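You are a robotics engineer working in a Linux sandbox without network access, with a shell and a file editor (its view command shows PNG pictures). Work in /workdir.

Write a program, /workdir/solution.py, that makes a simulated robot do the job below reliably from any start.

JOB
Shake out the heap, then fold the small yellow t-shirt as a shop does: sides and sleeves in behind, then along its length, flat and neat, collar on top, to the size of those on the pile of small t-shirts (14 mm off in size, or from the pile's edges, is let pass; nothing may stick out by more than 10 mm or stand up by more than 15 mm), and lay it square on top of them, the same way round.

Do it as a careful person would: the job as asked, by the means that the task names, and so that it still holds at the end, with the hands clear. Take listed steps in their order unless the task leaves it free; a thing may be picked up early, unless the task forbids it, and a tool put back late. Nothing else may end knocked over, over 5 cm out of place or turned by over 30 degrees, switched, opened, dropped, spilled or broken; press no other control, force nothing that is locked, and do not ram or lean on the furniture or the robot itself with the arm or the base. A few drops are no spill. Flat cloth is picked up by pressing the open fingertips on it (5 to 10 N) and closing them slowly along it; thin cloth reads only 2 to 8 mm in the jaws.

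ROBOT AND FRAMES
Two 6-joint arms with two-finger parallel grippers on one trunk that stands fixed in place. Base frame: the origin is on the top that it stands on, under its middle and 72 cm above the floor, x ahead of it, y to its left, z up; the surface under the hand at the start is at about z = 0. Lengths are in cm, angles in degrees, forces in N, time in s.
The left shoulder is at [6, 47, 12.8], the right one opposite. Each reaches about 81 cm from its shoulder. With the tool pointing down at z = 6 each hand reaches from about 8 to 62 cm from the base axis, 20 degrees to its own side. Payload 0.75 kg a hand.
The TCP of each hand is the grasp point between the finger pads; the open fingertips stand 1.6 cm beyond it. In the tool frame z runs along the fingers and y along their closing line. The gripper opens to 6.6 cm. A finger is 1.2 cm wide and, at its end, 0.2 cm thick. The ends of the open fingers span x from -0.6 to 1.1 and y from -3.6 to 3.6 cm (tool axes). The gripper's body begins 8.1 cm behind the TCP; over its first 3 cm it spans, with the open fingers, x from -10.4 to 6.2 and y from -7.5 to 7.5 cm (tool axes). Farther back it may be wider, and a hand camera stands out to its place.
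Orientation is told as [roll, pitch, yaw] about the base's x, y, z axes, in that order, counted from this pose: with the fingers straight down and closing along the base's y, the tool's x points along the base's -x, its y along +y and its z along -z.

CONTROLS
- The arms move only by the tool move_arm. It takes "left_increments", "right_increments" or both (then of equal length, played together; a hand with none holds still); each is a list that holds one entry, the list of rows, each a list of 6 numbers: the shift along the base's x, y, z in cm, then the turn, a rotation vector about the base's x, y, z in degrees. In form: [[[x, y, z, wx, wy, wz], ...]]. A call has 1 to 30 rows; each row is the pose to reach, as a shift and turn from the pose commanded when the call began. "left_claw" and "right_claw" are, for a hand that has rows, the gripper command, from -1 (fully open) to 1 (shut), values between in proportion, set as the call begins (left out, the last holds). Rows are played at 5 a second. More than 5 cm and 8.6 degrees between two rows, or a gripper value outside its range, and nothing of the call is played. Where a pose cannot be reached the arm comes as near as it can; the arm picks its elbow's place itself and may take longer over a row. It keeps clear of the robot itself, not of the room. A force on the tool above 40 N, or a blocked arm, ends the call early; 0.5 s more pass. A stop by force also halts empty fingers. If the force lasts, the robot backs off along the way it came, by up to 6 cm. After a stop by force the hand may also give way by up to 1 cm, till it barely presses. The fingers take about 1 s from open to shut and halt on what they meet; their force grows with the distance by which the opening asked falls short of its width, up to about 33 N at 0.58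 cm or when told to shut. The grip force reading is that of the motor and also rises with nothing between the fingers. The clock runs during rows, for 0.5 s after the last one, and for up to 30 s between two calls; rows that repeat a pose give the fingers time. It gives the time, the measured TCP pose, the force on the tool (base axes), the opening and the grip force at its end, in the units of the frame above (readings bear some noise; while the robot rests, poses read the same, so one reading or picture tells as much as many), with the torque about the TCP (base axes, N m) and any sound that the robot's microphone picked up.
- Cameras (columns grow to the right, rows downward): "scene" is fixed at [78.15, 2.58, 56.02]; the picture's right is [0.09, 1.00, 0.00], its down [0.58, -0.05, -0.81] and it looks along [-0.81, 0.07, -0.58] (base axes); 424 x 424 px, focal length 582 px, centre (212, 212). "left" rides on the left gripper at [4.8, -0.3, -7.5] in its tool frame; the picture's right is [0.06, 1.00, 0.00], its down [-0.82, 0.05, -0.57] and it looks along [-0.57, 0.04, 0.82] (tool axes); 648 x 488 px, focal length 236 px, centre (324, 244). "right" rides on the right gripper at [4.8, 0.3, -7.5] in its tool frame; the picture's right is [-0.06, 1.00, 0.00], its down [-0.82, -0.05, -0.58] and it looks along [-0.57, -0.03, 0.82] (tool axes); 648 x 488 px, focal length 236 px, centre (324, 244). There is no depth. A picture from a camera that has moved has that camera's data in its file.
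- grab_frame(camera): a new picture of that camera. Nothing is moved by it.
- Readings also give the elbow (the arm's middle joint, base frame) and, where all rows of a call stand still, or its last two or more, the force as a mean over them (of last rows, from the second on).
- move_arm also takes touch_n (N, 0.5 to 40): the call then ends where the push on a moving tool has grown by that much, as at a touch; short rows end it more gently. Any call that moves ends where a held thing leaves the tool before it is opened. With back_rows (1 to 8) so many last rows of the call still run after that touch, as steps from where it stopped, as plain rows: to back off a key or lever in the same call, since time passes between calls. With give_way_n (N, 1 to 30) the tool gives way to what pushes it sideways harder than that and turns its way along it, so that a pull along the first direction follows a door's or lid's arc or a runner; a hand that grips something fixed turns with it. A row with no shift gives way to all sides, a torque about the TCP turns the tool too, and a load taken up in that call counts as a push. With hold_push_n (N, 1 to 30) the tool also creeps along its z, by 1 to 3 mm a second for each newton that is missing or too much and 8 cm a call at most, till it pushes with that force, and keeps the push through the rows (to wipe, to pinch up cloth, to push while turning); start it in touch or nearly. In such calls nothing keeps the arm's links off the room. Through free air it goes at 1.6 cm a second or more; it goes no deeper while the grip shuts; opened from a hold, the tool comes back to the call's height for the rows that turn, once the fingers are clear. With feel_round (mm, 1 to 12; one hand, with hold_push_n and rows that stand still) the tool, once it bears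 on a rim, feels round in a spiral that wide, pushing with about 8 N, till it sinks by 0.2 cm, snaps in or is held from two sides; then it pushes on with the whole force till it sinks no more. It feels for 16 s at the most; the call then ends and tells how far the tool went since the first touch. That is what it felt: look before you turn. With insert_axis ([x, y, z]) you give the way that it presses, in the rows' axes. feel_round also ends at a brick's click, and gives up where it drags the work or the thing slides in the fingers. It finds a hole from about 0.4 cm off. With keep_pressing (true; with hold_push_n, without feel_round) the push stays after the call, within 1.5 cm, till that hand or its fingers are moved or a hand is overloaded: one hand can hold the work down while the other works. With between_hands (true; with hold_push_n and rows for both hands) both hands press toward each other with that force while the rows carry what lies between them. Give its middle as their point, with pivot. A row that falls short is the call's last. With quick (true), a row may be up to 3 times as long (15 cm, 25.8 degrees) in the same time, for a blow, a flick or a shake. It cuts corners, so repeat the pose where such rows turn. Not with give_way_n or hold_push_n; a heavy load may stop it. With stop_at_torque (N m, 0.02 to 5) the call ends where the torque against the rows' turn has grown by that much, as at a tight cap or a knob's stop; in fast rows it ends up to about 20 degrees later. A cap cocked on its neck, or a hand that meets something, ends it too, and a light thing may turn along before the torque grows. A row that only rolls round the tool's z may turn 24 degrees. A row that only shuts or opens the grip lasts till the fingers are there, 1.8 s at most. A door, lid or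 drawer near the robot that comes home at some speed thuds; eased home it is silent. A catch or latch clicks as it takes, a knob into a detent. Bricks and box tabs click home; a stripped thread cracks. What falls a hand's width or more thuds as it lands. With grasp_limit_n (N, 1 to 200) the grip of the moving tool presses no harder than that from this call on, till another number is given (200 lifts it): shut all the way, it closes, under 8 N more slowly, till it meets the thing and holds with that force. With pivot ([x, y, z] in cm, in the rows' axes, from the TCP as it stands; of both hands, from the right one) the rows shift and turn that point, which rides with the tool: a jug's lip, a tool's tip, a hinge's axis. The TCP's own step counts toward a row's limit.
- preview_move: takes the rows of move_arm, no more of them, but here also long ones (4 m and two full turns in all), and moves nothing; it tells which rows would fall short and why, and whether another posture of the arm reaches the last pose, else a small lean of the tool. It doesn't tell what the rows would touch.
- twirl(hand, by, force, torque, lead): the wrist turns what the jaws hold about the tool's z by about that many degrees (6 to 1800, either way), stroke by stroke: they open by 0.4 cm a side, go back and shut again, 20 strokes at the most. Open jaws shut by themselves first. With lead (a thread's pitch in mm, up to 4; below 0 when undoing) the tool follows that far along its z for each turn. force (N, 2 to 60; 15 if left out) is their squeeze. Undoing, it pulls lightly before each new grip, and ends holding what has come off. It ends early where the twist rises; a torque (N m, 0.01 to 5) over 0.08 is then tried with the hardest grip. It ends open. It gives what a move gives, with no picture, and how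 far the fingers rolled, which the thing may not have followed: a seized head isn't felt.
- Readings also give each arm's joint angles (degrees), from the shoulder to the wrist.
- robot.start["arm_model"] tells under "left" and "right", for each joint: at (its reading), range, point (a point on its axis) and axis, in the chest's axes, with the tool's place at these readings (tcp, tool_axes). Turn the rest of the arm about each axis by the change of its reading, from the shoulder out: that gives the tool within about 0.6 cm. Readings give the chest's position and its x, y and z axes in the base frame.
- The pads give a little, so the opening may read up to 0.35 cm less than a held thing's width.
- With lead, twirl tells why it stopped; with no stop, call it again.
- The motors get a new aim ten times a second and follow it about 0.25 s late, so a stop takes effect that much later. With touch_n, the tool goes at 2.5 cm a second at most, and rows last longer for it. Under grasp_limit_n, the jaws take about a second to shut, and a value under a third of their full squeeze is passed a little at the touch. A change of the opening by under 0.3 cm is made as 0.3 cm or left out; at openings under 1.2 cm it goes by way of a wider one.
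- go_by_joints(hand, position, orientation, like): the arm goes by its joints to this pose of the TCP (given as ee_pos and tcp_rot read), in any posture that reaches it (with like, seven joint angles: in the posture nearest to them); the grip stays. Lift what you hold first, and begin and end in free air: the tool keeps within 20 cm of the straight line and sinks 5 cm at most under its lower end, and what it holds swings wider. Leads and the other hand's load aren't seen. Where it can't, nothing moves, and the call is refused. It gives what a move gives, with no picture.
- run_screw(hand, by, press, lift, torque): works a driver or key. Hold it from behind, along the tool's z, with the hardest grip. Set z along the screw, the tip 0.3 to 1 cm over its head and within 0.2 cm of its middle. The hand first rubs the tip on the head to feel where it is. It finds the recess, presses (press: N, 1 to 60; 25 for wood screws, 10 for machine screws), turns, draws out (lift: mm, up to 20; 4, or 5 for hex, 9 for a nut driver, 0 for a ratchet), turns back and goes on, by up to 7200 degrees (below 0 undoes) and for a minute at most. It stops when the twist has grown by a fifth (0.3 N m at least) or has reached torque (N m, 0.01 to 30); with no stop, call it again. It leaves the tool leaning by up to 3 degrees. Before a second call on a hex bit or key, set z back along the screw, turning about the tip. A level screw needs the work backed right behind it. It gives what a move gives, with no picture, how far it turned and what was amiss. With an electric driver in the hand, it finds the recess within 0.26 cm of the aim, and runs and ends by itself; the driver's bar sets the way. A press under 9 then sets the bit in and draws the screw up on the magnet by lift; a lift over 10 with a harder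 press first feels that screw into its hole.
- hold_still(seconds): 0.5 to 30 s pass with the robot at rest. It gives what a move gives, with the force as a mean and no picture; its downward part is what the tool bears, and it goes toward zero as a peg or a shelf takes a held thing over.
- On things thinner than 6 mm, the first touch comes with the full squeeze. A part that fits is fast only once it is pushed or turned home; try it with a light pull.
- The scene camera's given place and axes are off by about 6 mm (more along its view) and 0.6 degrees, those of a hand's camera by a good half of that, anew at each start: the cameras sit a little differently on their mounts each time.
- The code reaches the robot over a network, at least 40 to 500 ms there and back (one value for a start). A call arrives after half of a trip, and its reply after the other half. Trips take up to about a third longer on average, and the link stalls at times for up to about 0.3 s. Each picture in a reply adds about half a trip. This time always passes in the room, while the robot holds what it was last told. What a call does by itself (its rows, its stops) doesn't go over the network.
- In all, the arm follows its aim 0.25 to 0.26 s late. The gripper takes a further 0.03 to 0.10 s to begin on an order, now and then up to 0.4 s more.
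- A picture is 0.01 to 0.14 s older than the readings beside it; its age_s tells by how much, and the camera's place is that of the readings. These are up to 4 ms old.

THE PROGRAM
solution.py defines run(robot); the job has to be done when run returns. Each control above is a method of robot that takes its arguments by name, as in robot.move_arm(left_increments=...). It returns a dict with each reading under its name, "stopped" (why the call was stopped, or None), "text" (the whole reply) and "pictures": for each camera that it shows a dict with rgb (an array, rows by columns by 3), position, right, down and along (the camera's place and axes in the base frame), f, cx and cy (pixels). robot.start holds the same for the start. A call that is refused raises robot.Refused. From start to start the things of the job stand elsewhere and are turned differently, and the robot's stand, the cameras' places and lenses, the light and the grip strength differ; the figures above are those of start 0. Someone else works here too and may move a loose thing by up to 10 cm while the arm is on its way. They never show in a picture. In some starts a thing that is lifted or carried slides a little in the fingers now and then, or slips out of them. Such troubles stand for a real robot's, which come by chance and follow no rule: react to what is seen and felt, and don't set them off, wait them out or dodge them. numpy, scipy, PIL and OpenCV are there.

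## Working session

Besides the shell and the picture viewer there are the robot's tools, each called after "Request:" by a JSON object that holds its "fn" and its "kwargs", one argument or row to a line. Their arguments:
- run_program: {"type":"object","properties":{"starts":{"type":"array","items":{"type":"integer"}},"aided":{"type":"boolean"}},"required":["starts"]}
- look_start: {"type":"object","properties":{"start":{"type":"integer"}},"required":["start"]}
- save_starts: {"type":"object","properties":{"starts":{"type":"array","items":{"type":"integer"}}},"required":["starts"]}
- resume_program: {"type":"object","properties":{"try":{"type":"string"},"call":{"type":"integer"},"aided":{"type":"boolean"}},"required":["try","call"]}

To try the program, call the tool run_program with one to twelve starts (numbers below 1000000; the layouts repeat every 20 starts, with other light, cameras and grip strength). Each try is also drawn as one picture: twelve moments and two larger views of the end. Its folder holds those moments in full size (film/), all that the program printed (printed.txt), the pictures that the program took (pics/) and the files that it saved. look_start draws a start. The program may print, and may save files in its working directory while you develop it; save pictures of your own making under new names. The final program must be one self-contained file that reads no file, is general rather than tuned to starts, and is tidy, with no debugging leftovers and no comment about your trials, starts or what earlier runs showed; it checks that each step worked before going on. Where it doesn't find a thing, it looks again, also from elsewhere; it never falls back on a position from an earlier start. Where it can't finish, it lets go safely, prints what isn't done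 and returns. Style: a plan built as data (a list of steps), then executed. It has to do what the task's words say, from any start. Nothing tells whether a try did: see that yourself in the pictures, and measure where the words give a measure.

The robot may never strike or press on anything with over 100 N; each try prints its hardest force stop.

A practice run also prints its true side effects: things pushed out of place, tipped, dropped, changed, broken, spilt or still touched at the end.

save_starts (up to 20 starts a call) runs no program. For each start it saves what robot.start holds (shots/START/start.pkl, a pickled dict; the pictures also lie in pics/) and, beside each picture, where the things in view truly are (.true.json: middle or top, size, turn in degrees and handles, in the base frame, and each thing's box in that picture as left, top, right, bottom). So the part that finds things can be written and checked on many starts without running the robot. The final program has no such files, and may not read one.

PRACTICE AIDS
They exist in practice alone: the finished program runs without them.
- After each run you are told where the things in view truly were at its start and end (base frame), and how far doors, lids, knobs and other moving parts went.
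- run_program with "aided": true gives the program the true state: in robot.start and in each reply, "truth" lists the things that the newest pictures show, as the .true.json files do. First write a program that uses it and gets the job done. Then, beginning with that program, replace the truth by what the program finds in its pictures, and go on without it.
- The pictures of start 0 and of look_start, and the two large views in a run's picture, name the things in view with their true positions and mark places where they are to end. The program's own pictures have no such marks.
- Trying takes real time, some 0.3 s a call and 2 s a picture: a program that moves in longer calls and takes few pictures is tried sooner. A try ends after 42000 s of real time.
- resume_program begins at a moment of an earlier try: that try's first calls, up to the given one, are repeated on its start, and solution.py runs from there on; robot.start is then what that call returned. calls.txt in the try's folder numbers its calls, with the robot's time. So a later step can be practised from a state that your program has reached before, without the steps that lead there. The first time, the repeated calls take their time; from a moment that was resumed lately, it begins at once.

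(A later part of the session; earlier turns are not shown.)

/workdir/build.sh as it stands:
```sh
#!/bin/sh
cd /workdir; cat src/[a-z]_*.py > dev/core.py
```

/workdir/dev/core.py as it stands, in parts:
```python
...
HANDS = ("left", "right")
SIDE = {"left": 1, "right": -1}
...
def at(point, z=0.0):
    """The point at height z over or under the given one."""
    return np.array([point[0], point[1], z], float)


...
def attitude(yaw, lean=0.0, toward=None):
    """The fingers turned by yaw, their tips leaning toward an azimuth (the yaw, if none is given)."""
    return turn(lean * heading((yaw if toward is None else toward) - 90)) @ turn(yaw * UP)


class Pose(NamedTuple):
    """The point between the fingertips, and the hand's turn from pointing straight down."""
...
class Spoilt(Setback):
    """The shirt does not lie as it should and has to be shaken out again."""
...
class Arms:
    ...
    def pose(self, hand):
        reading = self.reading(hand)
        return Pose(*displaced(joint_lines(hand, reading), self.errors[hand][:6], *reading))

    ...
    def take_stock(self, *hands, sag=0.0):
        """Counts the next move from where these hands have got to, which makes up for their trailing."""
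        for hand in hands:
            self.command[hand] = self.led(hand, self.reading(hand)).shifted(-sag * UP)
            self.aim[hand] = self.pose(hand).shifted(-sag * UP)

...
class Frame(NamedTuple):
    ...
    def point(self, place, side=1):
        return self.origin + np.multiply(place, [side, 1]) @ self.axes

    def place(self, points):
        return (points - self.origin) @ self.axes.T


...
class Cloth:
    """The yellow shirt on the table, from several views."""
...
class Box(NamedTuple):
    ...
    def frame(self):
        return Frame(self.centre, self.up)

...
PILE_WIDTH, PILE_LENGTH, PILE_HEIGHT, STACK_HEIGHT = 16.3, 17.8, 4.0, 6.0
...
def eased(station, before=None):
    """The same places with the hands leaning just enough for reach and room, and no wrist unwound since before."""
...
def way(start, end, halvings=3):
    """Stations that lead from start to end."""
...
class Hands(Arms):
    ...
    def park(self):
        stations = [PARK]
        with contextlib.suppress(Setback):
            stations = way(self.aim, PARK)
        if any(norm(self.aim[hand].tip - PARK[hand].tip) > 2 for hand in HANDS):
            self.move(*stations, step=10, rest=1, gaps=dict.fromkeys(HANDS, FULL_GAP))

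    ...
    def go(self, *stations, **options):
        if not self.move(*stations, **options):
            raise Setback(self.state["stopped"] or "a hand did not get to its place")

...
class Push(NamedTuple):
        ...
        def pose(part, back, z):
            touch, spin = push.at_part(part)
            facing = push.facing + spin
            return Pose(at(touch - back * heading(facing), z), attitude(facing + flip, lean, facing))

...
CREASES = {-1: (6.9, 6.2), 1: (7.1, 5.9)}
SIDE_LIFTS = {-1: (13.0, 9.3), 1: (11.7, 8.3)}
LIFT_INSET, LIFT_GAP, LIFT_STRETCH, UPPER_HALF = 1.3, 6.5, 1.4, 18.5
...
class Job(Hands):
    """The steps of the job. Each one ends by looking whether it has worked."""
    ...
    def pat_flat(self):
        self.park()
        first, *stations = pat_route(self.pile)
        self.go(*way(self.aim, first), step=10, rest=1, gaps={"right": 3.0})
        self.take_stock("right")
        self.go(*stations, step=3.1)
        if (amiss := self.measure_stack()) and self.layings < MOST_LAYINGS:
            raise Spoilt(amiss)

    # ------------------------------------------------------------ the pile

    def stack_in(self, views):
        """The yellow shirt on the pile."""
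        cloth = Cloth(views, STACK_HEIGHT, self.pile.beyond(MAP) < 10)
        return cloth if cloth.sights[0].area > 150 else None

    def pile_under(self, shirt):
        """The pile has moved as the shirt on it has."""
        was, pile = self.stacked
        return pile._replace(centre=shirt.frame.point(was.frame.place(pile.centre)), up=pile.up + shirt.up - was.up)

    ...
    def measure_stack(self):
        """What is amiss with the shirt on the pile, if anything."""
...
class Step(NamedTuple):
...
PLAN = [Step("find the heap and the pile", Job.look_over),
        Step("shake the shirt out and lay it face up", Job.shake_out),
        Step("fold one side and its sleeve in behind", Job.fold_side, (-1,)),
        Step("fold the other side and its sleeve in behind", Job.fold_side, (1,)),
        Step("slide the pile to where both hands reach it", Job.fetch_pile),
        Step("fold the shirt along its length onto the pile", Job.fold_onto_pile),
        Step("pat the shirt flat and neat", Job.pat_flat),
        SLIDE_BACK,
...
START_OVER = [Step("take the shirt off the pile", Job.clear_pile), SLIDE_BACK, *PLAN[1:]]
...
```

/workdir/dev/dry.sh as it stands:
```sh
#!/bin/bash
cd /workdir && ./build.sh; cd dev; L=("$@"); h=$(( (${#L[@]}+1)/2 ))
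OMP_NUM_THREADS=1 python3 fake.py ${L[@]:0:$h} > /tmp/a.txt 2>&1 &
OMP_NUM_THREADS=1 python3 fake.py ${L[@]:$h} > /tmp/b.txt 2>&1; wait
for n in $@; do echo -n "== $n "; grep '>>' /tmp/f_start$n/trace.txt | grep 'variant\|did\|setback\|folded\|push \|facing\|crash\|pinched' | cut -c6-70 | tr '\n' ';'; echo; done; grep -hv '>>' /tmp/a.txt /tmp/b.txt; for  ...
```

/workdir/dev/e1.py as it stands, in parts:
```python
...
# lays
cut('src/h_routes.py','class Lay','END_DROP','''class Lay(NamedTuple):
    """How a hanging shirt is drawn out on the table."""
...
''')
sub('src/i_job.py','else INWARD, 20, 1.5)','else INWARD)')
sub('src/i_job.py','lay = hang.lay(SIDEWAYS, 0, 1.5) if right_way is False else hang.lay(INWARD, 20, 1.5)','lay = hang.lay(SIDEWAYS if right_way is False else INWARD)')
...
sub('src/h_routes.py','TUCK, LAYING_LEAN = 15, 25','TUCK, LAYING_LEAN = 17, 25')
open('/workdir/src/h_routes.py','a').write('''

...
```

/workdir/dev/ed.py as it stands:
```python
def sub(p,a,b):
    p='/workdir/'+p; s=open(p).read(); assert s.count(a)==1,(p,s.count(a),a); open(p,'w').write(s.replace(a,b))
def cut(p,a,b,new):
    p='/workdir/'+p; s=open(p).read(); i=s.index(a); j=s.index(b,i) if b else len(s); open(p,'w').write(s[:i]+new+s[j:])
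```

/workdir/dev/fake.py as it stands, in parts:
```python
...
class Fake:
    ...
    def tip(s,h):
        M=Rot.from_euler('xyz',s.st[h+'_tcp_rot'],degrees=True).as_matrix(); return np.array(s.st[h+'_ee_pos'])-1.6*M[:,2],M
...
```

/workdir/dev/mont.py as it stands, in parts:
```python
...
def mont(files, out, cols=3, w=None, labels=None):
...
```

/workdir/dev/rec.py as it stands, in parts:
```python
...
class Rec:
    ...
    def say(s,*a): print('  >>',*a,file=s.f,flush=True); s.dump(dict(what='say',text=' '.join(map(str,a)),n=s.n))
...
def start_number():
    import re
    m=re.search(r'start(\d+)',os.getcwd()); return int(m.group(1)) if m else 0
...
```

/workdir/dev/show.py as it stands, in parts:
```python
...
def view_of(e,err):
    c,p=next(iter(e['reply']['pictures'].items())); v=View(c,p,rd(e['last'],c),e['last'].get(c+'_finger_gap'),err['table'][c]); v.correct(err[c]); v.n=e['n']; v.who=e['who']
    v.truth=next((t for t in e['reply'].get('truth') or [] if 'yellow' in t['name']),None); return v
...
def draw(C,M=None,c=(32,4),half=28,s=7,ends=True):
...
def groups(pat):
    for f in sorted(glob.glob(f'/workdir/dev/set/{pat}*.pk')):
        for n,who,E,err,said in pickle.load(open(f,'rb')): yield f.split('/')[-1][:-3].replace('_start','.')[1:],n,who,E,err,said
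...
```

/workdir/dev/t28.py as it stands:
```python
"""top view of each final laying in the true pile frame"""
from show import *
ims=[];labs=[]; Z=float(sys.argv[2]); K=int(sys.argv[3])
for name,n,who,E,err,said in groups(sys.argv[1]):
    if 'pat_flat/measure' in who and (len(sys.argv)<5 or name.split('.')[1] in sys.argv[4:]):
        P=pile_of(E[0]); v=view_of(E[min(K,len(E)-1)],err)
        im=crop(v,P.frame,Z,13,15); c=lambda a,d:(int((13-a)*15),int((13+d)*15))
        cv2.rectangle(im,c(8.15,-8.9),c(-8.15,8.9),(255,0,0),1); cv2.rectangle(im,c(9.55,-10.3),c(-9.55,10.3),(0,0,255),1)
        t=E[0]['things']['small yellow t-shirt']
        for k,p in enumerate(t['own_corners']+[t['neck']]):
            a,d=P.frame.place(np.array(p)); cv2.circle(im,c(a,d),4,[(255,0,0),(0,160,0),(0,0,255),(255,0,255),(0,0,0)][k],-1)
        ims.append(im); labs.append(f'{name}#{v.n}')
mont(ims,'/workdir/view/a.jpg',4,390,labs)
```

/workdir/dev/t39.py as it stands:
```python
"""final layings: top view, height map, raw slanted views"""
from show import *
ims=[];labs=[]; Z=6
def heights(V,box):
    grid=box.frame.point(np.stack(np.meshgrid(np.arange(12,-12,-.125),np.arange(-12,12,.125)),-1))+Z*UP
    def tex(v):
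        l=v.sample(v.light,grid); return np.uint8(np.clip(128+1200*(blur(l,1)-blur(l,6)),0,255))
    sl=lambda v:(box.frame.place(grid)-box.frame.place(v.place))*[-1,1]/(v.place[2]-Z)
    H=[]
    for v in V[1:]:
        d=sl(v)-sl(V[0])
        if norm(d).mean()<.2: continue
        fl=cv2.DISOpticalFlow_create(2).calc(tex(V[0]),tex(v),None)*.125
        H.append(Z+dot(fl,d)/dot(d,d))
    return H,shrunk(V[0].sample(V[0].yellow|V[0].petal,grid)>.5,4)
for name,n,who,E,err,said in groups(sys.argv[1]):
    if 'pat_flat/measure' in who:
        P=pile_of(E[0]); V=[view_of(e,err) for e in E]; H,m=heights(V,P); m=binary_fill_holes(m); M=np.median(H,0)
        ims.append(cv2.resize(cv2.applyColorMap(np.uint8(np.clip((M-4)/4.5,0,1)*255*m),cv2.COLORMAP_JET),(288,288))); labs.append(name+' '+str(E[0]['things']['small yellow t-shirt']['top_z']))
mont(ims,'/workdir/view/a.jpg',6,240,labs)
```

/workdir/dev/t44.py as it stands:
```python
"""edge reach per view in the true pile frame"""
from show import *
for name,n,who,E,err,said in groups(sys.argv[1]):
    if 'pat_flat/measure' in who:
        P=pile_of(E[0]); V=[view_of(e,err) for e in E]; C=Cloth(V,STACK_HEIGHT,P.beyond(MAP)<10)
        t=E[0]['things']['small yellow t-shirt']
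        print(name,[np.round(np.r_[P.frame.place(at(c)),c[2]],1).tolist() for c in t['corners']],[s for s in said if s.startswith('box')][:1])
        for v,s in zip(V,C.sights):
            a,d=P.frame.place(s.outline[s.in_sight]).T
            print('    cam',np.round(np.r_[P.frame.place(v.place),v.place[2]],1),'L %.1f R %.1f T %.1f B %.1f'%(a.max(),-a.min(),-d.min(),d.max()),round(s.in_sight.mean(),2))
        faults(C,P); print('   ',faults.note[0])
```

View /workdir/view/a.jpg

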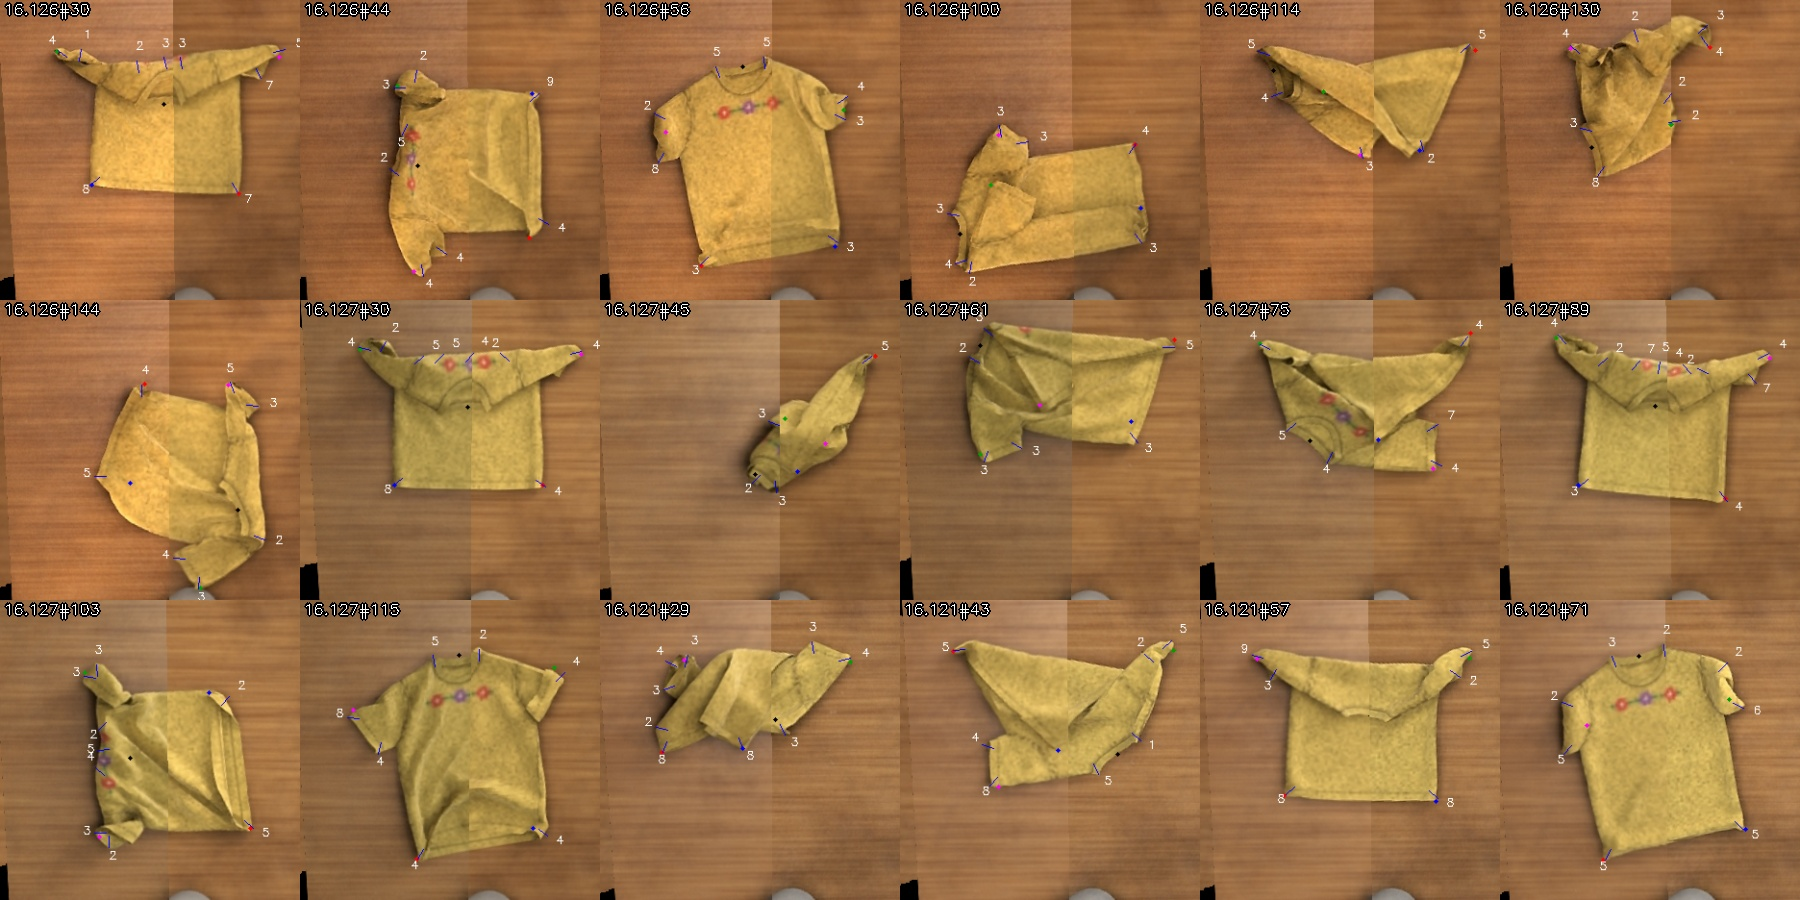

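```bash
cd /workdir/dev; export OMP_NUM_THREADS=1; cat > t52.py <<'EOF'
"""surveys round the side folds, large"""
from show import *
ims=[];labs=[]
for pat in sys.argv[1:]:
  G=[g for g in groups(pat) if 'survey' in g[2]]
  for k,(name,n,who,E,err,said) in enumerate(G):
    if 'fold_side' in who or (k+1<len(G) and 'fold_side' in G[k+1][2]):
        ims.append(draw(Cloth([view_of(e,err) for e in E]),None,(30,4),23,10,False)); labs.append(f'{name}#{n}')
mont(ims,'/workdir/view/a.jpg',3,460,labs)
EOF
python3 t52.py 016_start126 016_start124; grep -A3 '^#\(6[3-6]\|7[4-9]\) ' ../runs/016_start126/trace.txt | cut -c1-190;  grep -A3 '^#\(6[1-6]\) ' ../runs/016_start124/trace.txt | cut -c1-190
```

```text
#63 fold_side/take/take/go {} t=98.8 real=2824
      left 3 [42.52, 1.52, 3.53] [1.5, -11.5, 7.8] F [0.8, -1.3, -6.4] gap 0.33 11.4
      right 3 [12.51, -3.58, 4.01] [-3.2, 1.0, 54.2] F [0.5, 3.0, -5.7] gap 0.18 33.2
      shirt [[9.0, 14.5, 1.7], [12.1, -7.8, 1.0], [36.6, -9.6, 0.3], [32.4, 21.5, 0.1]] [43.7, 6.9, 0.2] 0.88 3.3
#64 fold_side/carry/go {} t=101.7 real=2912
      left 11 [41.63, 8.0, 7.45] [15.0, -4.2, 8.8] F [-14.5, 17.7, -3.2] gap 0.33 11.2
      right 11 [10.02, 2.43, 6.98] [13.8, -14.5, 53.5] F [2.7, 14.6, -2.4] gap 0.18 32.7
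      shirt [[9.1, 15.3, 1.8], [10.0, 2.5, 0.8], [38.0, 4.9, 0.1], [32.4, 21.5, 0.1]] [42.0, 7.8, 1.3] 0.51 6.9
#65 fold_side/carry/go {} t=103.5 real=2970
      left 6 [44.78, -0.03, 3.0] [-5.6, -9.5, 13.5] F [2.3, -3.5, 3.4] gap 0.33 11.2
      right 6 [13.63, -7.15, 3.04] [20.0, -18.9, 55.2] F [2.9, 10.7, -5.0] gap 0.18 32.6
      shirt [[10.6, 10.9, 1.8], [12.6, -2.1, 0.1], [40.7, 2.0, 0.1], [32.7, 21.7, 0.2]] [45.1, 5.4, 0.2] 0.7 3.1
#66 fold_side/let_go {'left_claw': 0.33333333333333326, 'right_claw': 0.33333333333333326, 'quick': True} t=105.3 real=3015
      left 6 [43.83, -0.41, 10.8] [-11.5, -12.3, 16.1] F [6.8, -9.8, -2.9] gap 2.26 0.1
      right 6 [14.67, -10.57, 11.4] [19.6, -19.4, 55.0] F [-1.3, 0.7, -7.1] gap 2.18 0.1
      shirt [[10.7, 10.7, 1.8], [12.9, -2.1, 0.1], [40.9, 2.0, 0.1], [32.7, 21.7, 0.2]] [45.3, 5.4, 0.2] 0.71 2.4
--
#74 fold_side/take/take {'left_claw': 1.0, 'right_claw': 1.0, 'hold_push_n': 8.0} t=118.0 real=3310
      left 3 [40.38, 11.7, 1.88] [-0.1, -2.3, 9.8] F [2.0, -2.3, 10.8] gap 0.37 10.4
      right 3 [13.22, 5.4, 1.63] [-0.6, 2.3, 146.4] F [1.3, 9.1, 12.4] gap 0.3 33.3
      shirt [[10.4, 10.3, 1.5], [13.2, -1.3, 0.2], [40.9, 2.1, 0.1], [34.0, 21.7, 0.6]] [45.2, 6.4, 0.2] 0.67 2.1
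#75 fold_side/take/take/go {} t=119.2 real=3390
      left 3 [40.05, 12.16, 3.82] [1.5, -1.4, 9.8] F [-0.8, -0.9, -6.9] gap 0.33 9.7
      right 3 [13.18, 4.76, 3.31] [1.4, 3.4, 146.3] F [1.0, 0.1, -6.8] gap 0.3 32.9
      shirt [[10.1, 9.9, 1.3], [13.1, -1.6, 0.2], [40.9, 2.3, 0.1], [33.6, 21.8, 0.7]] [44.9, 7.1, 0.2] 0.66 3.3
#76 fold_side/carry/go {} t=121.6 real=3544
      left 8 [41.28, 6.23, 6.9] [-21.1, -0.9, 8.8] F [11.2, -13.9, -2.4] gap 0.33 10.3
      right 8 [13.57, -1.64, 7.88] [18.5, 20.6, 148.4] F [0.7, -17.7, -1.7] gap 0.3 33.2
      shirt [[11.8, 0.2, 1.8], [13.1, -1.8, 0.2], [40.7, 2.3, 0.1], [34.7, 11.9, 0.1]] [44.0, 6.0, 0.2] 0.4 7.7
#77 fold_side/carry/go {} t=123.2 real=3659
      left 5 [39.62, 13.73, 3.0] [-27.6, -0.7, 8.9] F [9.1, -8.2, -3.9] gap 0.33 10.2
      right 5 [12.5, 4.79, 2.32] [6.4, 14.8, 145.4] F [3.1, 25.1, -1.7] gap 0.26 32.9
      shirt [[11.9, 1.5, 0.1], [13.1, -0.9, 0.2], [40.8, 3.9, 0.1], [29.6, 15.4, 0.1]] [44.6, 8.0, 0.2] 0.52 2.5
#78 fold_side/let_go {'left_claw': 0.33333333333333326, 'right_claw': 0.33333333333333326, 'quick': True} t=125.1 real=3737
      left 6 [39.71, 17.35, 11.7] [-28.1, -1.0, 9.7] F [0.1, -0.5, -5.9] gap 2.26 0.0
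      right 6 [11.34, 6.57, 11.22] [-1.8, 8.7, 143.8] F [1.2, 20.9, 1.0] gap 2.18 0.0
      shirt [[11.9, 2.3, 0.2], [13.1, -0.9, 0.2], [40.8, 3.9, 0.1], [29.5, 15.5, 0.1]] [44.6, 8.0, 0.3] 0.53 2.5
--
#79 fold_side/check_folds/survey/park {'left_claw': -1.0, 'right_claw': -1.0, 'quick': True} t=127.1 real=3751
      left 7 [27.44, 28.72, 42.5] [0.8, -13.3, -89.9] F [-5.6, 4.1, -12.0] gap 6.59 0.1
      right 7 [27.28, -21.38, 41.81] [0.7, -11.4, 87.6] F [-7.7, -7.2, -14.2] gap 6.59 0.0
      shirt [[11.9, 2.3, 0.2], [13.1, -0.9, 0.2], [40.8, 3.9, 0.1], [29.5, 15.5, 0.1]] [44.6, 8.0, 0.3] 0.53 2.5
#61 fold_side/take/take/go {} t=92.2 real=2667
      left 3 [44.03, 1.65, 1.95] [2.5, -11.3, -6.0] F [7.5, -11.0, 13.8] gap 2.98 1.0
      right 3 [13.94, -4.08, 2.07] [1.6, 2.7, 55.9] F [0.6, 1.8, 7.5] gap 3.38 0.1
      shirt [[9.4, 15.2, 1.3], [13.9, -8.8, 1.5], [38.0, -5.5, 0.1], [32.8, 17.1, 0.1]] [44.8, 8.4, 0.2] 0.92 2.5
#62 fold_side/take/take {'left_claw': 1.0, 'right_claw': 1.0, 'hold_push_n': 8.0} t=98.2 real=2919
      left 3 [44.17, 1.71, 1.96] [2.4, -11.6, -6.1] F [5.3, -8.1, 12.1] gap 0.38 12.9
      right 3 [14.52, -4.09, 2.07] [1.5, 2.2, 55.1] F [3.4, 3.7, 10.7] gap 0.21 32.9
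      shirt [[9.8, 14.0, 1.3], [13.8, -8.0, 1.4], [38.0, -5.5, 0.1], [33.0, 16.8, 0.1]] [44.9, 6.7, 0.2] 0.84 2.5
#63 fold_side/take/take/go {} t=99.4 real=2966
      left 3 [43.82, 2.19, 3.46] [3.8, -10.2, -6.0] F [1.0, -1.1, -6.8] gap 0.36 11.9
      right 3 [14.01, -4.41, 4.35] [1.3, 3.4, 55.5] F [0.5, 2.0, -6.6] gap 0.19 33.2
      shirt [[9.5, 13.8, 1.3], [13.9, -8.5, 1.4], [38.1, -5.4, 0.1], [32.9, 16.8, 0.1]] [44.8, 6.7, 0.2] 0.84 3.1
#64 fold_side/carry/go {} t=102.0 real=3050
      left 10 [43.05, 8.29, 7.63] [17.3, -3.5, -4.6] F [-13.7, 16.4, -1.7] gap 0.36 11.9
      right 10 [12.07, 1.3, 7.31] [17.9, -13.0, 53.5] F [3.8, 13.0, -2.9] gap 0.15 32.7
      shirt [[9.9, 14.2, 1.0], [12.4, 2.2, 0.4], [38.3, 6.7, 0.1], [33.0, 16.7, 0.1]] [44.2, 9.9, 2.7] 0.5 6.9
#65 fold_side/carry/go {} t=103.6 real=3096
      left 5 [44.54, 0.72, 2.6] [-1.2, -9.0, -2.9] F [-14.1, 17.5, 1.1] gap 0.36 11.7
      right 5 [14.42, -7.18, 3.59] [23.3, -18.4, 52.2] F [4.2, 10.3, -3.2] gap 0.15 33.4
      shirt [[10.1, 12.7, 1.0], [13.0, -1.7, 0.2], [38.1, 5.8, 0.1], [33.2, 16.2, 0.1]] [45.3, 5.5, 0.3] 0.7 2.9
#66 fold_side/let_go {'left_claw': 0.33333333333333326, 'right_claw': 0.33333333333333326, 'quick': True} t=105.6 real=3146
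      left 6 [43.52, 0.22, 10.29] [-6.1, -13.0, -0.1] F [1.9, -3.3, -5.7] gap 2.17 0.0
      right 6 [14.82, -10.59, 11.91] [23.7, -18.9, 52.7] F [-0.1, 1.1, -6.7] gap 2.17 0.0
      shirt [[10.3, 12.4, 1.0], [13.5, -1.8, 0.2], [38.2, 5.7, 0.1], [33.2, 16.2, 0.1]] [45.6, 6.0, 0.2] 0.7 3.1
```

View /workdir/view/a.jpg

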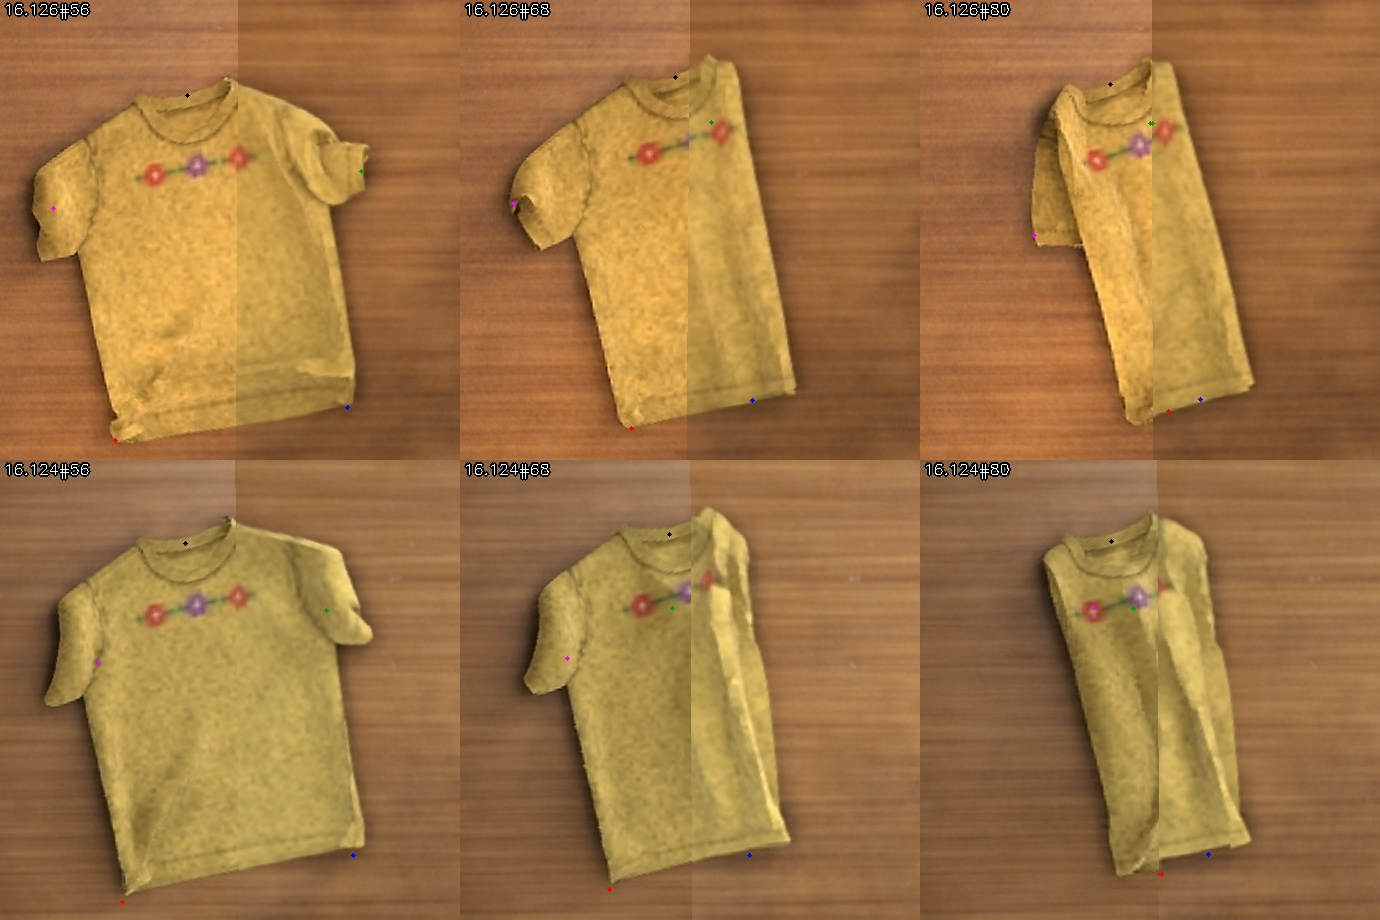

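```bash
cd /workdir/dev; cat > /tmp/e.py <<'EOF'
import sys; sys.path.insert(0,'/workdir/dev')
from ed import *
sub('src/h_routes.py','1: (11.7, 8.3)}','1: (12.0, 8.3)}')
open('/workdir/src/h_routes.py','a').write('''

SQUARE_Z = 0.2


def square_route(pile, depth):
    """Nudges both sides of the folded shirt in, to that depth within the pile's edges, from the fold up."""
    def station(out, down, z):
        return eased({hand: Pose(at(pile.frame.point((PILE_WIDTH / 2 + 0.6 + out, down), SIDE[hand]), PILE_HEIGHT + z),
                                 attitude(pile.up - 90 * SIDE[hand], 20)) for hand in HANDS})

    return [station(3.5, 2.5, 9), station(3.5, 2.5, 2.5),
            *(station(out, down, SQUARE_Z) for down in (2.5, -2, -6) for out in (3, -depth, 3)), station(4, -6, 9)]
''')
sub('src/i_job.py','''        self.go(*stations, step=3.1)
        if (amiss''','''        self.go(*stations, step=3.1)

    def square_sides(self, depth):
        self.park()
        high, low, *stations = square_route(self.pile, depth)
        self.go(*way(self.aim, high), low, step=9, rest=1, gaps=dict.fromkeys(HANDS, 2.5))
        self.take_stock(*HANDS)
        for leg in stations[:2], stations[2:5], stations[5:8], stations[8:]:
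            self.go(*leg, step=2.3)
            self.robot.say("squared", [np.round([*self.pile.frame.place(self.pose(h).tip), self.pose(h).tip[2]], 1).tolist() for h in HANDS])  # DEV

    def neaten(self):
        self.pat_flat()
        self.square_sides(0.5)
        if (amiss''')
sub('src/i_job.py','neat", Job.pat_flat','neat", Job.neaten')
EOF
python3 /tmp/e.py; sed -i 's#pat_flat/measure#neaten/measure#' t28.py t39.py t44.py; sed -i "s/'tidy',/'neaten',/" t51.py
cat > /workdir/solution.py <<'EOF'
import sys; sys.path.insert(0,'/workdir/dev')
import core, time, traceback, itertools
from core import *
from rec import Rec, start_number
STARTS=[128,130,131,137,138,141,142,145,148,149,135,136]
D={-1:(6.9,6.2),1:(7.1,5.9)}; W={-1:(7.1,6.7),1:(7.3,6.4)}
#   creases inset tuck z  pat first
V=[(D,1.3,17,0.0,1),(D,1.9,17,0.4,0),(D,1.3,22,0.4,1),(D,1.9,22,0.0,0),
   (W,1.3,17,0.4,0),(W,1.9,17,0.0,1),(W,1.3,22,0.0,0),(W,1.9,22,0.4,1),
   (W,1.6,17,0.0,0),(W,1.6,22,0.4,0),(W,1.6,17,0.4,1),(W,1.6,22,0.0,1)]
def run(robot):
    R=Rec(robot,limit=112); n=start_number(); k=STARTS.index(n) if n in STARTS else n%12
    core.CREASES,core.LIFT_INSET,core.TUCK,core.SQUARE_Z,first=V[k]
    R.say('variant','D' if V[k][0] is D else 'W',*V[k][1:])
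    def neaten(job):
        if first: job.pat_flat()
        job.measure_stack()
        job.square_sides(0.4); job.measure_stack()
        if not first: job.pat_flat(); job.measure_stack()
        job.square_sides(1.1); job.measure_stack()
        if first: job.pat_flat(); job.measure_stack()
        if k%3!=2 and job.layings<2: raise Spoilt('test of starting over')
    core.PLAN[6]=core.START_OVER[7]=Step('neaten',neaten)
    try: core.run(R)
    except TimeoutError: R.say('timeout')
    except Exception: R.say('crash',traceback.format_exc())
EOF
time ./dry.sh 128 131 137 135; grep -h squared /tmp/f_start128/trace.txt | head -4
```

```text
== 128 variant D 1.3 17 0.0 1;facing None [30.  6.  0.] 110;facing None [30.  0.  0.] 110;did hem;facing True [30.  6.  0.] 110;did hem;folded -1;folded 1;push right [ 31. -15.] 12 risk 0.6;pinched [0.4, 0.4] {'left': (np.float64(-77.74421809914655), 20),;folded length 0.0 34.7 14.1;setback neaten test of starting over;crash Traceback (most recent call last):;
== 131 variant D 1.3 22 0.4 1;facing None [30.  6.  0.] 90;facing None [30.  0.  0.] 90;did hem;facing False [30.  6.  0.] 90;did swap;did hem;folded -1;folded 1;push right [ 32. -15.] 19 risk 0.49;pinched [0.4, 0.4] {'left': (np.float64(-77.66353318440656), 20),;folded length 0.0 34.7 14.1;push right [ 36.9 -30.6] -6 risk 0.48;
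== 137 variant D 1.9 22 0.0 0;facing None [30.  6.  0.] 90;facing None [30. 12.  0.] 90;did hem;facing False [30.  6.  0.] 90;did swap;did hem;folded -1;folded 1;push right [ 33. -14.] 13 risk 0.93;pinched [0.4, 0.4] {'left': (np.float64(-77.74018594779483), 20),;folded length 0.1 34.7 14.1;setback neaten test of starting over;crash Traceback (most recent call last):;
== 135 variant W 1.6 17 0.4 1;facing None [30.  6.  0.] 110;facing None [30. 12.  0.] 110;did hem;facing False [30.  6.  0.] 110;did swap;did hem;folded -1;folded 1;push right [ 30. -17.] 19 risk 0.47;pinched [0.4, 0.4] {'left': (np.float64(-77.71160607531019), 30),;folded length 0.0 34.7 14.8;setback neaten test of starting over;crash Traceback (most recent call last):;
Could not neaten: test of starting over
128 t 227 off [2.6 0.4 2. ]
Not done: the folded shirt is 24 mm off in size and is 28 mm off the pile's edge
131 t 266 off [ 2.6 -0.9  2. ]
Could not neaten: test of starting over
137 t 232 off [2.7 0.9 2. ]
Could not neaten: test of starting over
135 t 247 off [2.6 0.  2. ]
    if any(k.get(h+'_claw',1)<1 for h in s.held): s.drop()
                                                  ~~~~~~^^
  File "/workdir/dev/fake.py", line 56, in drop
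    e=unit(A[0]-A[1]); q=s.X-A.mean(0); E=unit(B[0]-B[1]); s.X=B.mean(0)+np.outer(q@e,E)+np.outer(abs(q@np.cross(e,UP)),np.cross(E,UP))+5*UP; s.up=1
                ~^^^
IndexError: index 1 is out of bounds for axis 0 with size 1

    if any(k.get(h+'_claw',1)<1 for h in s.held): s.drop()
                                                  ~~~~~~^^
  File "/workdir/dev/fake.py", line 56, in drop
    e=unit(A[0]-A[1]); q=s.X-A.mean(0); E=unit(B[0]-B[1]); s.X=B.mean(0)+np.outer(q@e,E)+np.outer(abs(q@np.cross(e,UP)),np.cross(E,UP))+5*UP; s.up=1
                ~^^^
IndexError: index 1 is out of bounds for axis 0 with size 1

    if any(k.get(h+'_claw',1)<1 for h in s.held): s.drop()
                                                  ~~~~~~^^
  File "/workdir/dev/fake.py", line 56, in drop
    e=unit(A[0]-A[1]); q=s.X-A.mean(0); E=unit(B[0]-B[1]); s.X=B.mean(0)+np.outer(q@e,E)+np.outer(abs(q@np.cross(e,UP)),np.cross(E,UP))+5*UP; s.up=1
                ~^^^
IndexError: index 1 is out of bounds for axis 0 with size 1

  >> squared [[8.0, 2.4, 4.4], [-8.2, 2.0, 4.3]]
  >> squared [[8.0, -2.1, 4.4], [-8.2, -2.5, 4.3]]
  >> squared [[8.0, -6.1, 4.4], [-8.2, -6.5, 4.2]]
  >> squared [[12.3, -6.1, 14.8], [-12.6, -6.5, 14.2]]
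real	0m29.436s
user	0m54.001s
sys	0m1.973s
```

```bash
cd /workdir/dev; sed -n 45,75p fake.py
```

```text
            for f,c in zip(s.fl,((215,90,60),(130,90,140),(215,90,60))): dots(X[f],c)
        p['rgb']=im; return {'pictures':{camera:p},'text':'taken','truth':s.truth()}
    def drop(s):
        A=np.array(list(s.held.values())); B=np.array([at(s.tip(h)[0]) for h in s.held])
        if s.top>26 and len(A)==2:
            U=s.U[[2,3]][::s.rng.choice([1,-1])] if s.X is None else s.U[[norm(s.X-a).argmin() for a in A]]
            e=unit(U[0]-U[1]); q=s.U-U.mean(0); E=unit(B[0]-B[1]); N=np.cross(E,UP); N*=np.sign(N@([29,4,0]-B.mean(0))); d=q@[e[1],-e[0]]
            s.X=B.mean(0)+np.outer(q@e,E)+np.outer(abs(d) if s.X is None else d*np.sign(d.mean()),N)+.3*UP
            s.up=np.cross(s.X[4]-s.X[0],s.X[1]-s.X[0])[2]<0
        elif s.X is None: pass
        elif s.top>20:
            e=unit(A[0]-A[1]); q=s.X-A.mean(0); E=unit(B[0]-B[1]); s.X=B.mean(0)+np.outer(q@e,E)+np.outer(abs(q@np.cross(e,UP)),np.cross(E,UP))+5*UP; s.up=1
        elif len(A)==2 and norm(A[0]-A[1])>24:
            e=unit(A[0]-A[1]); n=np.cross(e,UP); q=s.X-A.mean(0); d=q@n; E=unit(B[0]-B[1]); s.X=B.mean(0)+np.outer(q@e,E)+np.outer(abs(d)*np.sign(d.mean()),np.cross(E,UP))+.3*UP
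        elif norm(A-B).max()>5 and norm(B-at(s.X.mean(0))).min()<norm(A-at(s.X.mean(0))).max()+3:
            for a,b in zip(A,B):
                e=unit(a-b); d=(s.X-(a+b)/2)@e; k=(d>0)&((norm(s.X-a)<14)|(norm(a-b)>26)); s.X=s.X-np.outer(2*d*k,e)
        s.held={}; s.top=0
    def move_arm(s,**k):
        s.st=dict(s.st); s.k+=1
        if any(k.get(h+'_claw',1)<1 for h in s.held): s.drop()
        for h in('left','right'):
            if h+'_increments' not in k: continue
            rows=np.array(k[h+'_increments'][0]); assert 1<=len(rows)<=30; q=3 if k.get('quick') else 1
            a=np.r_[np.zeros((1,6)),rows]; assert np.linalg.norm(np.diff(a[:,:3],axis=0),axis=1).max()<=5*q,'step'
            r=Rot.from_rotvec(a[:,3:],degrees=True); assert np.degrees((r[1:]*r[:-1].inv()).magnitude()).max()<=8.6*q,'turn'
            R0=Rot.from_euler('xyz',s.st[h+'_tcp_rot'],degrees=True)
            if h in s.held: s.top=max(s.top,s.st[h+'_ee_pos'][2]+rows[:,2].max()-1.6)
            s.st[h+'_ee_pos']=list(np.round(s.st[h+'_ee_pos']+rows[-1,:3],2)); s.st[h+'_tcp_rot']=list(np.round((r[-1]*R0).as_euler('xyz',degrees=True),1))
            if h+'_claw' in k:
                assert -1<=k[h+'_claw']<=1; s.st[h+'_finger_gap']=max(.4,3.3*(1-k[h+'_claw']))
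```

```bash
cd /workdir/dev; cat > /tmp/e.py <<'EOF'
import sys; sys.path.insert(0,'/workdir/dev')
from ed import *
sub('dev/fake.py','''        elif s.top>20:
''','''        elif len(A)==1: s.X=(s.X-s.X.mean(0))*[1,1,0]+B[0]-(9,0,-.3)
        elif s.top>20:
''')
EOF
python3 /tmp/e.py; time ./dry.sh 128 130 137 138 142 145 149 135 | cut -c1-900 | sed 's/facing[^;]*;//g; s/pinched[^;]*;//g'
```

```text
== 128 variant D 1.3 17 0.0 1;did hem;did hem;folded -1;folded 1;push right [ 31. -15.] 12 risk 0.6;folded length 0.0 34.7 14.1;setback neaten test of starting over;did draw;push right [ 30.1 -40.9] 12 risk 0.6;did (ends) 36;did hem;folded -1;folded 1;push right [ 31. -15.] 12 risk 0.62;folded length 0.0 34.7 14.1;push right [ 30.1 -40.9] 12 risk 0.6;
== 130 variant D 1.9 17 0.4 0;did hem;did hem;folded -1;folded 1;push right [ 30. -17.] 22 risk 0.34;folded length 0.0 34.7 14.1;setback neaten test of starting over;did draw;push right [ 36.2 -32.7] 37 risk 0.33;did (ends) 36;did (ends) 36;did (ends) 36;did (ends) 36;did swap;did hem;folded -1;folded 1;push right [ 30. -17.] 22 risk 0.35;folded length -0.0 34.7 14.0;push right [ 36.2 -32.7] 37 risk 0.35;
== 137 variant D 1.9 22 0.0 0;did hem;did swap;did hem;folded -1;folded 1;push right [ 33. -14.] 13 risk 0.93;folded length 0.1 34.7 14.1;setback neaten test of starting over;did draw;push right [ 35.3 -25.9] -32 risk 0.92;did (ends) 36;did hem;folded -1;folded 1;push right [ 33. -14.] 13 risk 0.93;folded length -0.1 34.7 14.1;push right [ 35.3 -25.9] -32 risk 0.93;
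== 138 variant W 1.3 17 0.4 0;did hem;did hem;folded -1;folded 1;push right [ 31. -15.] 11 risk 0.28;folded length -0.0 34.7 14.7;setback neaten test of starting over;did draw;push right [ 34.7 -31.8] 1 risk 0.27;did (ends) 36;did hem;folded -1;folded 1;push right [ 31. -15.] 11 risk 0.28;folded length 0.0 34.7 14.7;push right [ 34.7 -31.8] 1 risk 0.27;
== 142 variant W 1.3 22 0.0 0;did hem;did swap;did hem;folded -1;folded 1;push right [ 30. -17.] 20 risk 0.35;folded length 0.0 34.7 14.8;setback neaten test of starting over;did draw;push right [ 33.8 -41.1] 15 risk 0.36;did (ends) 36;did hem;folded -1;folded 1;push right [ 30. -17.] 19 risk 0.34;folded length 0.1 34.7 14.8;push right [ 33.8 -41.1] 15 risk 0.36;
== 145 variant W 1.9 22 0.4 1;did hem;did hem;folded -1;folded 1;push right [ 30. -17.] 22 risk 1.39;folded length 0.0 34.7 14.8;setback neaten test of starting over;did draw;push right [ 28.9 -29. ] 32 risk 1.4;did (ends) 36;did hem;folded -1;folded 1;push right [ 30. -17.] 21 risk 1.37;folded length 0.0 34.7 14.7;push right [ 28.9 -29. ] 32 risk 1.4;
== 149 variant W 1.6 22 0.4 0;did hem;did swap;did hem;folded -1;folded 1;push right [ 31. -15.] 8 risk 1.15;folded length 0.0 34.7 14.8;setback neaten test of starting over;did draw;push right [ 31.1 -24.8] -37 risk 1.15;did (ends) 36;did (ends) 36;did (ends) 36;did (ends) 36;did (ends) 36;did swap;did hem;folded -1;folded 1;push right [ 31. -15.] 8 risk 1.15;folded length -0.0 34.7 14.7;push right [ 31.1 -24.8] -37 risk 1.15;
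== 135 variant W 1.6 17 0.4 1;did hem;did swap;did hem;folded -1;folded 1;push right [ 30. -17.] 19 risk 0.47;folded length 0.0 34.7 14.8;setback neaten test of starting over;did draw;push right [ 29.2 -41. ] -1 risk 0.47;did (ends) 36;did hem;folded -1;folded 1;push right [ 30. -17.] 19 risk 0.47;folded length 0.1 34.7 14.8;push right [ 29.2 -41. ] -1 risk 0.46;
Could not neaten: test of starting over
Not done: the folded shirt is 24 mm off in size and is 30 mm off the pile's edge
128 t 495 off [2.6 0.4 2. ]
Could not neaten: test of starting over
Not done: the folded shirt is 21 mm off in size and is 39 mm off the pile's edge
130 t 539 off [2.  1.4 2. ]
Could not neaten: test of starting over
Not done: the folded shirt is 21 mm off in size and is 35 mm off the pile's edge
137 t 485 off [ 2.  -1.4  2. ]
Could not neaten: test of starting over
Not done: the folded shirt is 18 mm off in size and is 29 mm off the pile's edge
138 t 461 off [ 2.8 -0.1  2. ]
Could not neaten: test of starting over
Not done: the folded shirt is 18 mm off in size and is 31 mm off the pile's edge
142 t 487 off [2.5 0.2 2. ]
Could not neaten: test of starting over
Not done: the folded shirt is 29 mm off the pile's edge
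145 t 486 off [2.  1.2 2. ]
Could not neaten: test of starting over
Not done: the folded shirt is 18 mm off in size and is 33 mm off the pile's edge
149 t 574 off [ 1.6 -1.7  2. ]
Could not neaten: test of starting over
Not done: the folded shirt is 18 mm off in size and is 32 mm off the pile's edge
135 t 517 off [ 2.8 -1.   2. ]
real	1m55.410s
user	3m33.593s
sys	0m5.732s
```

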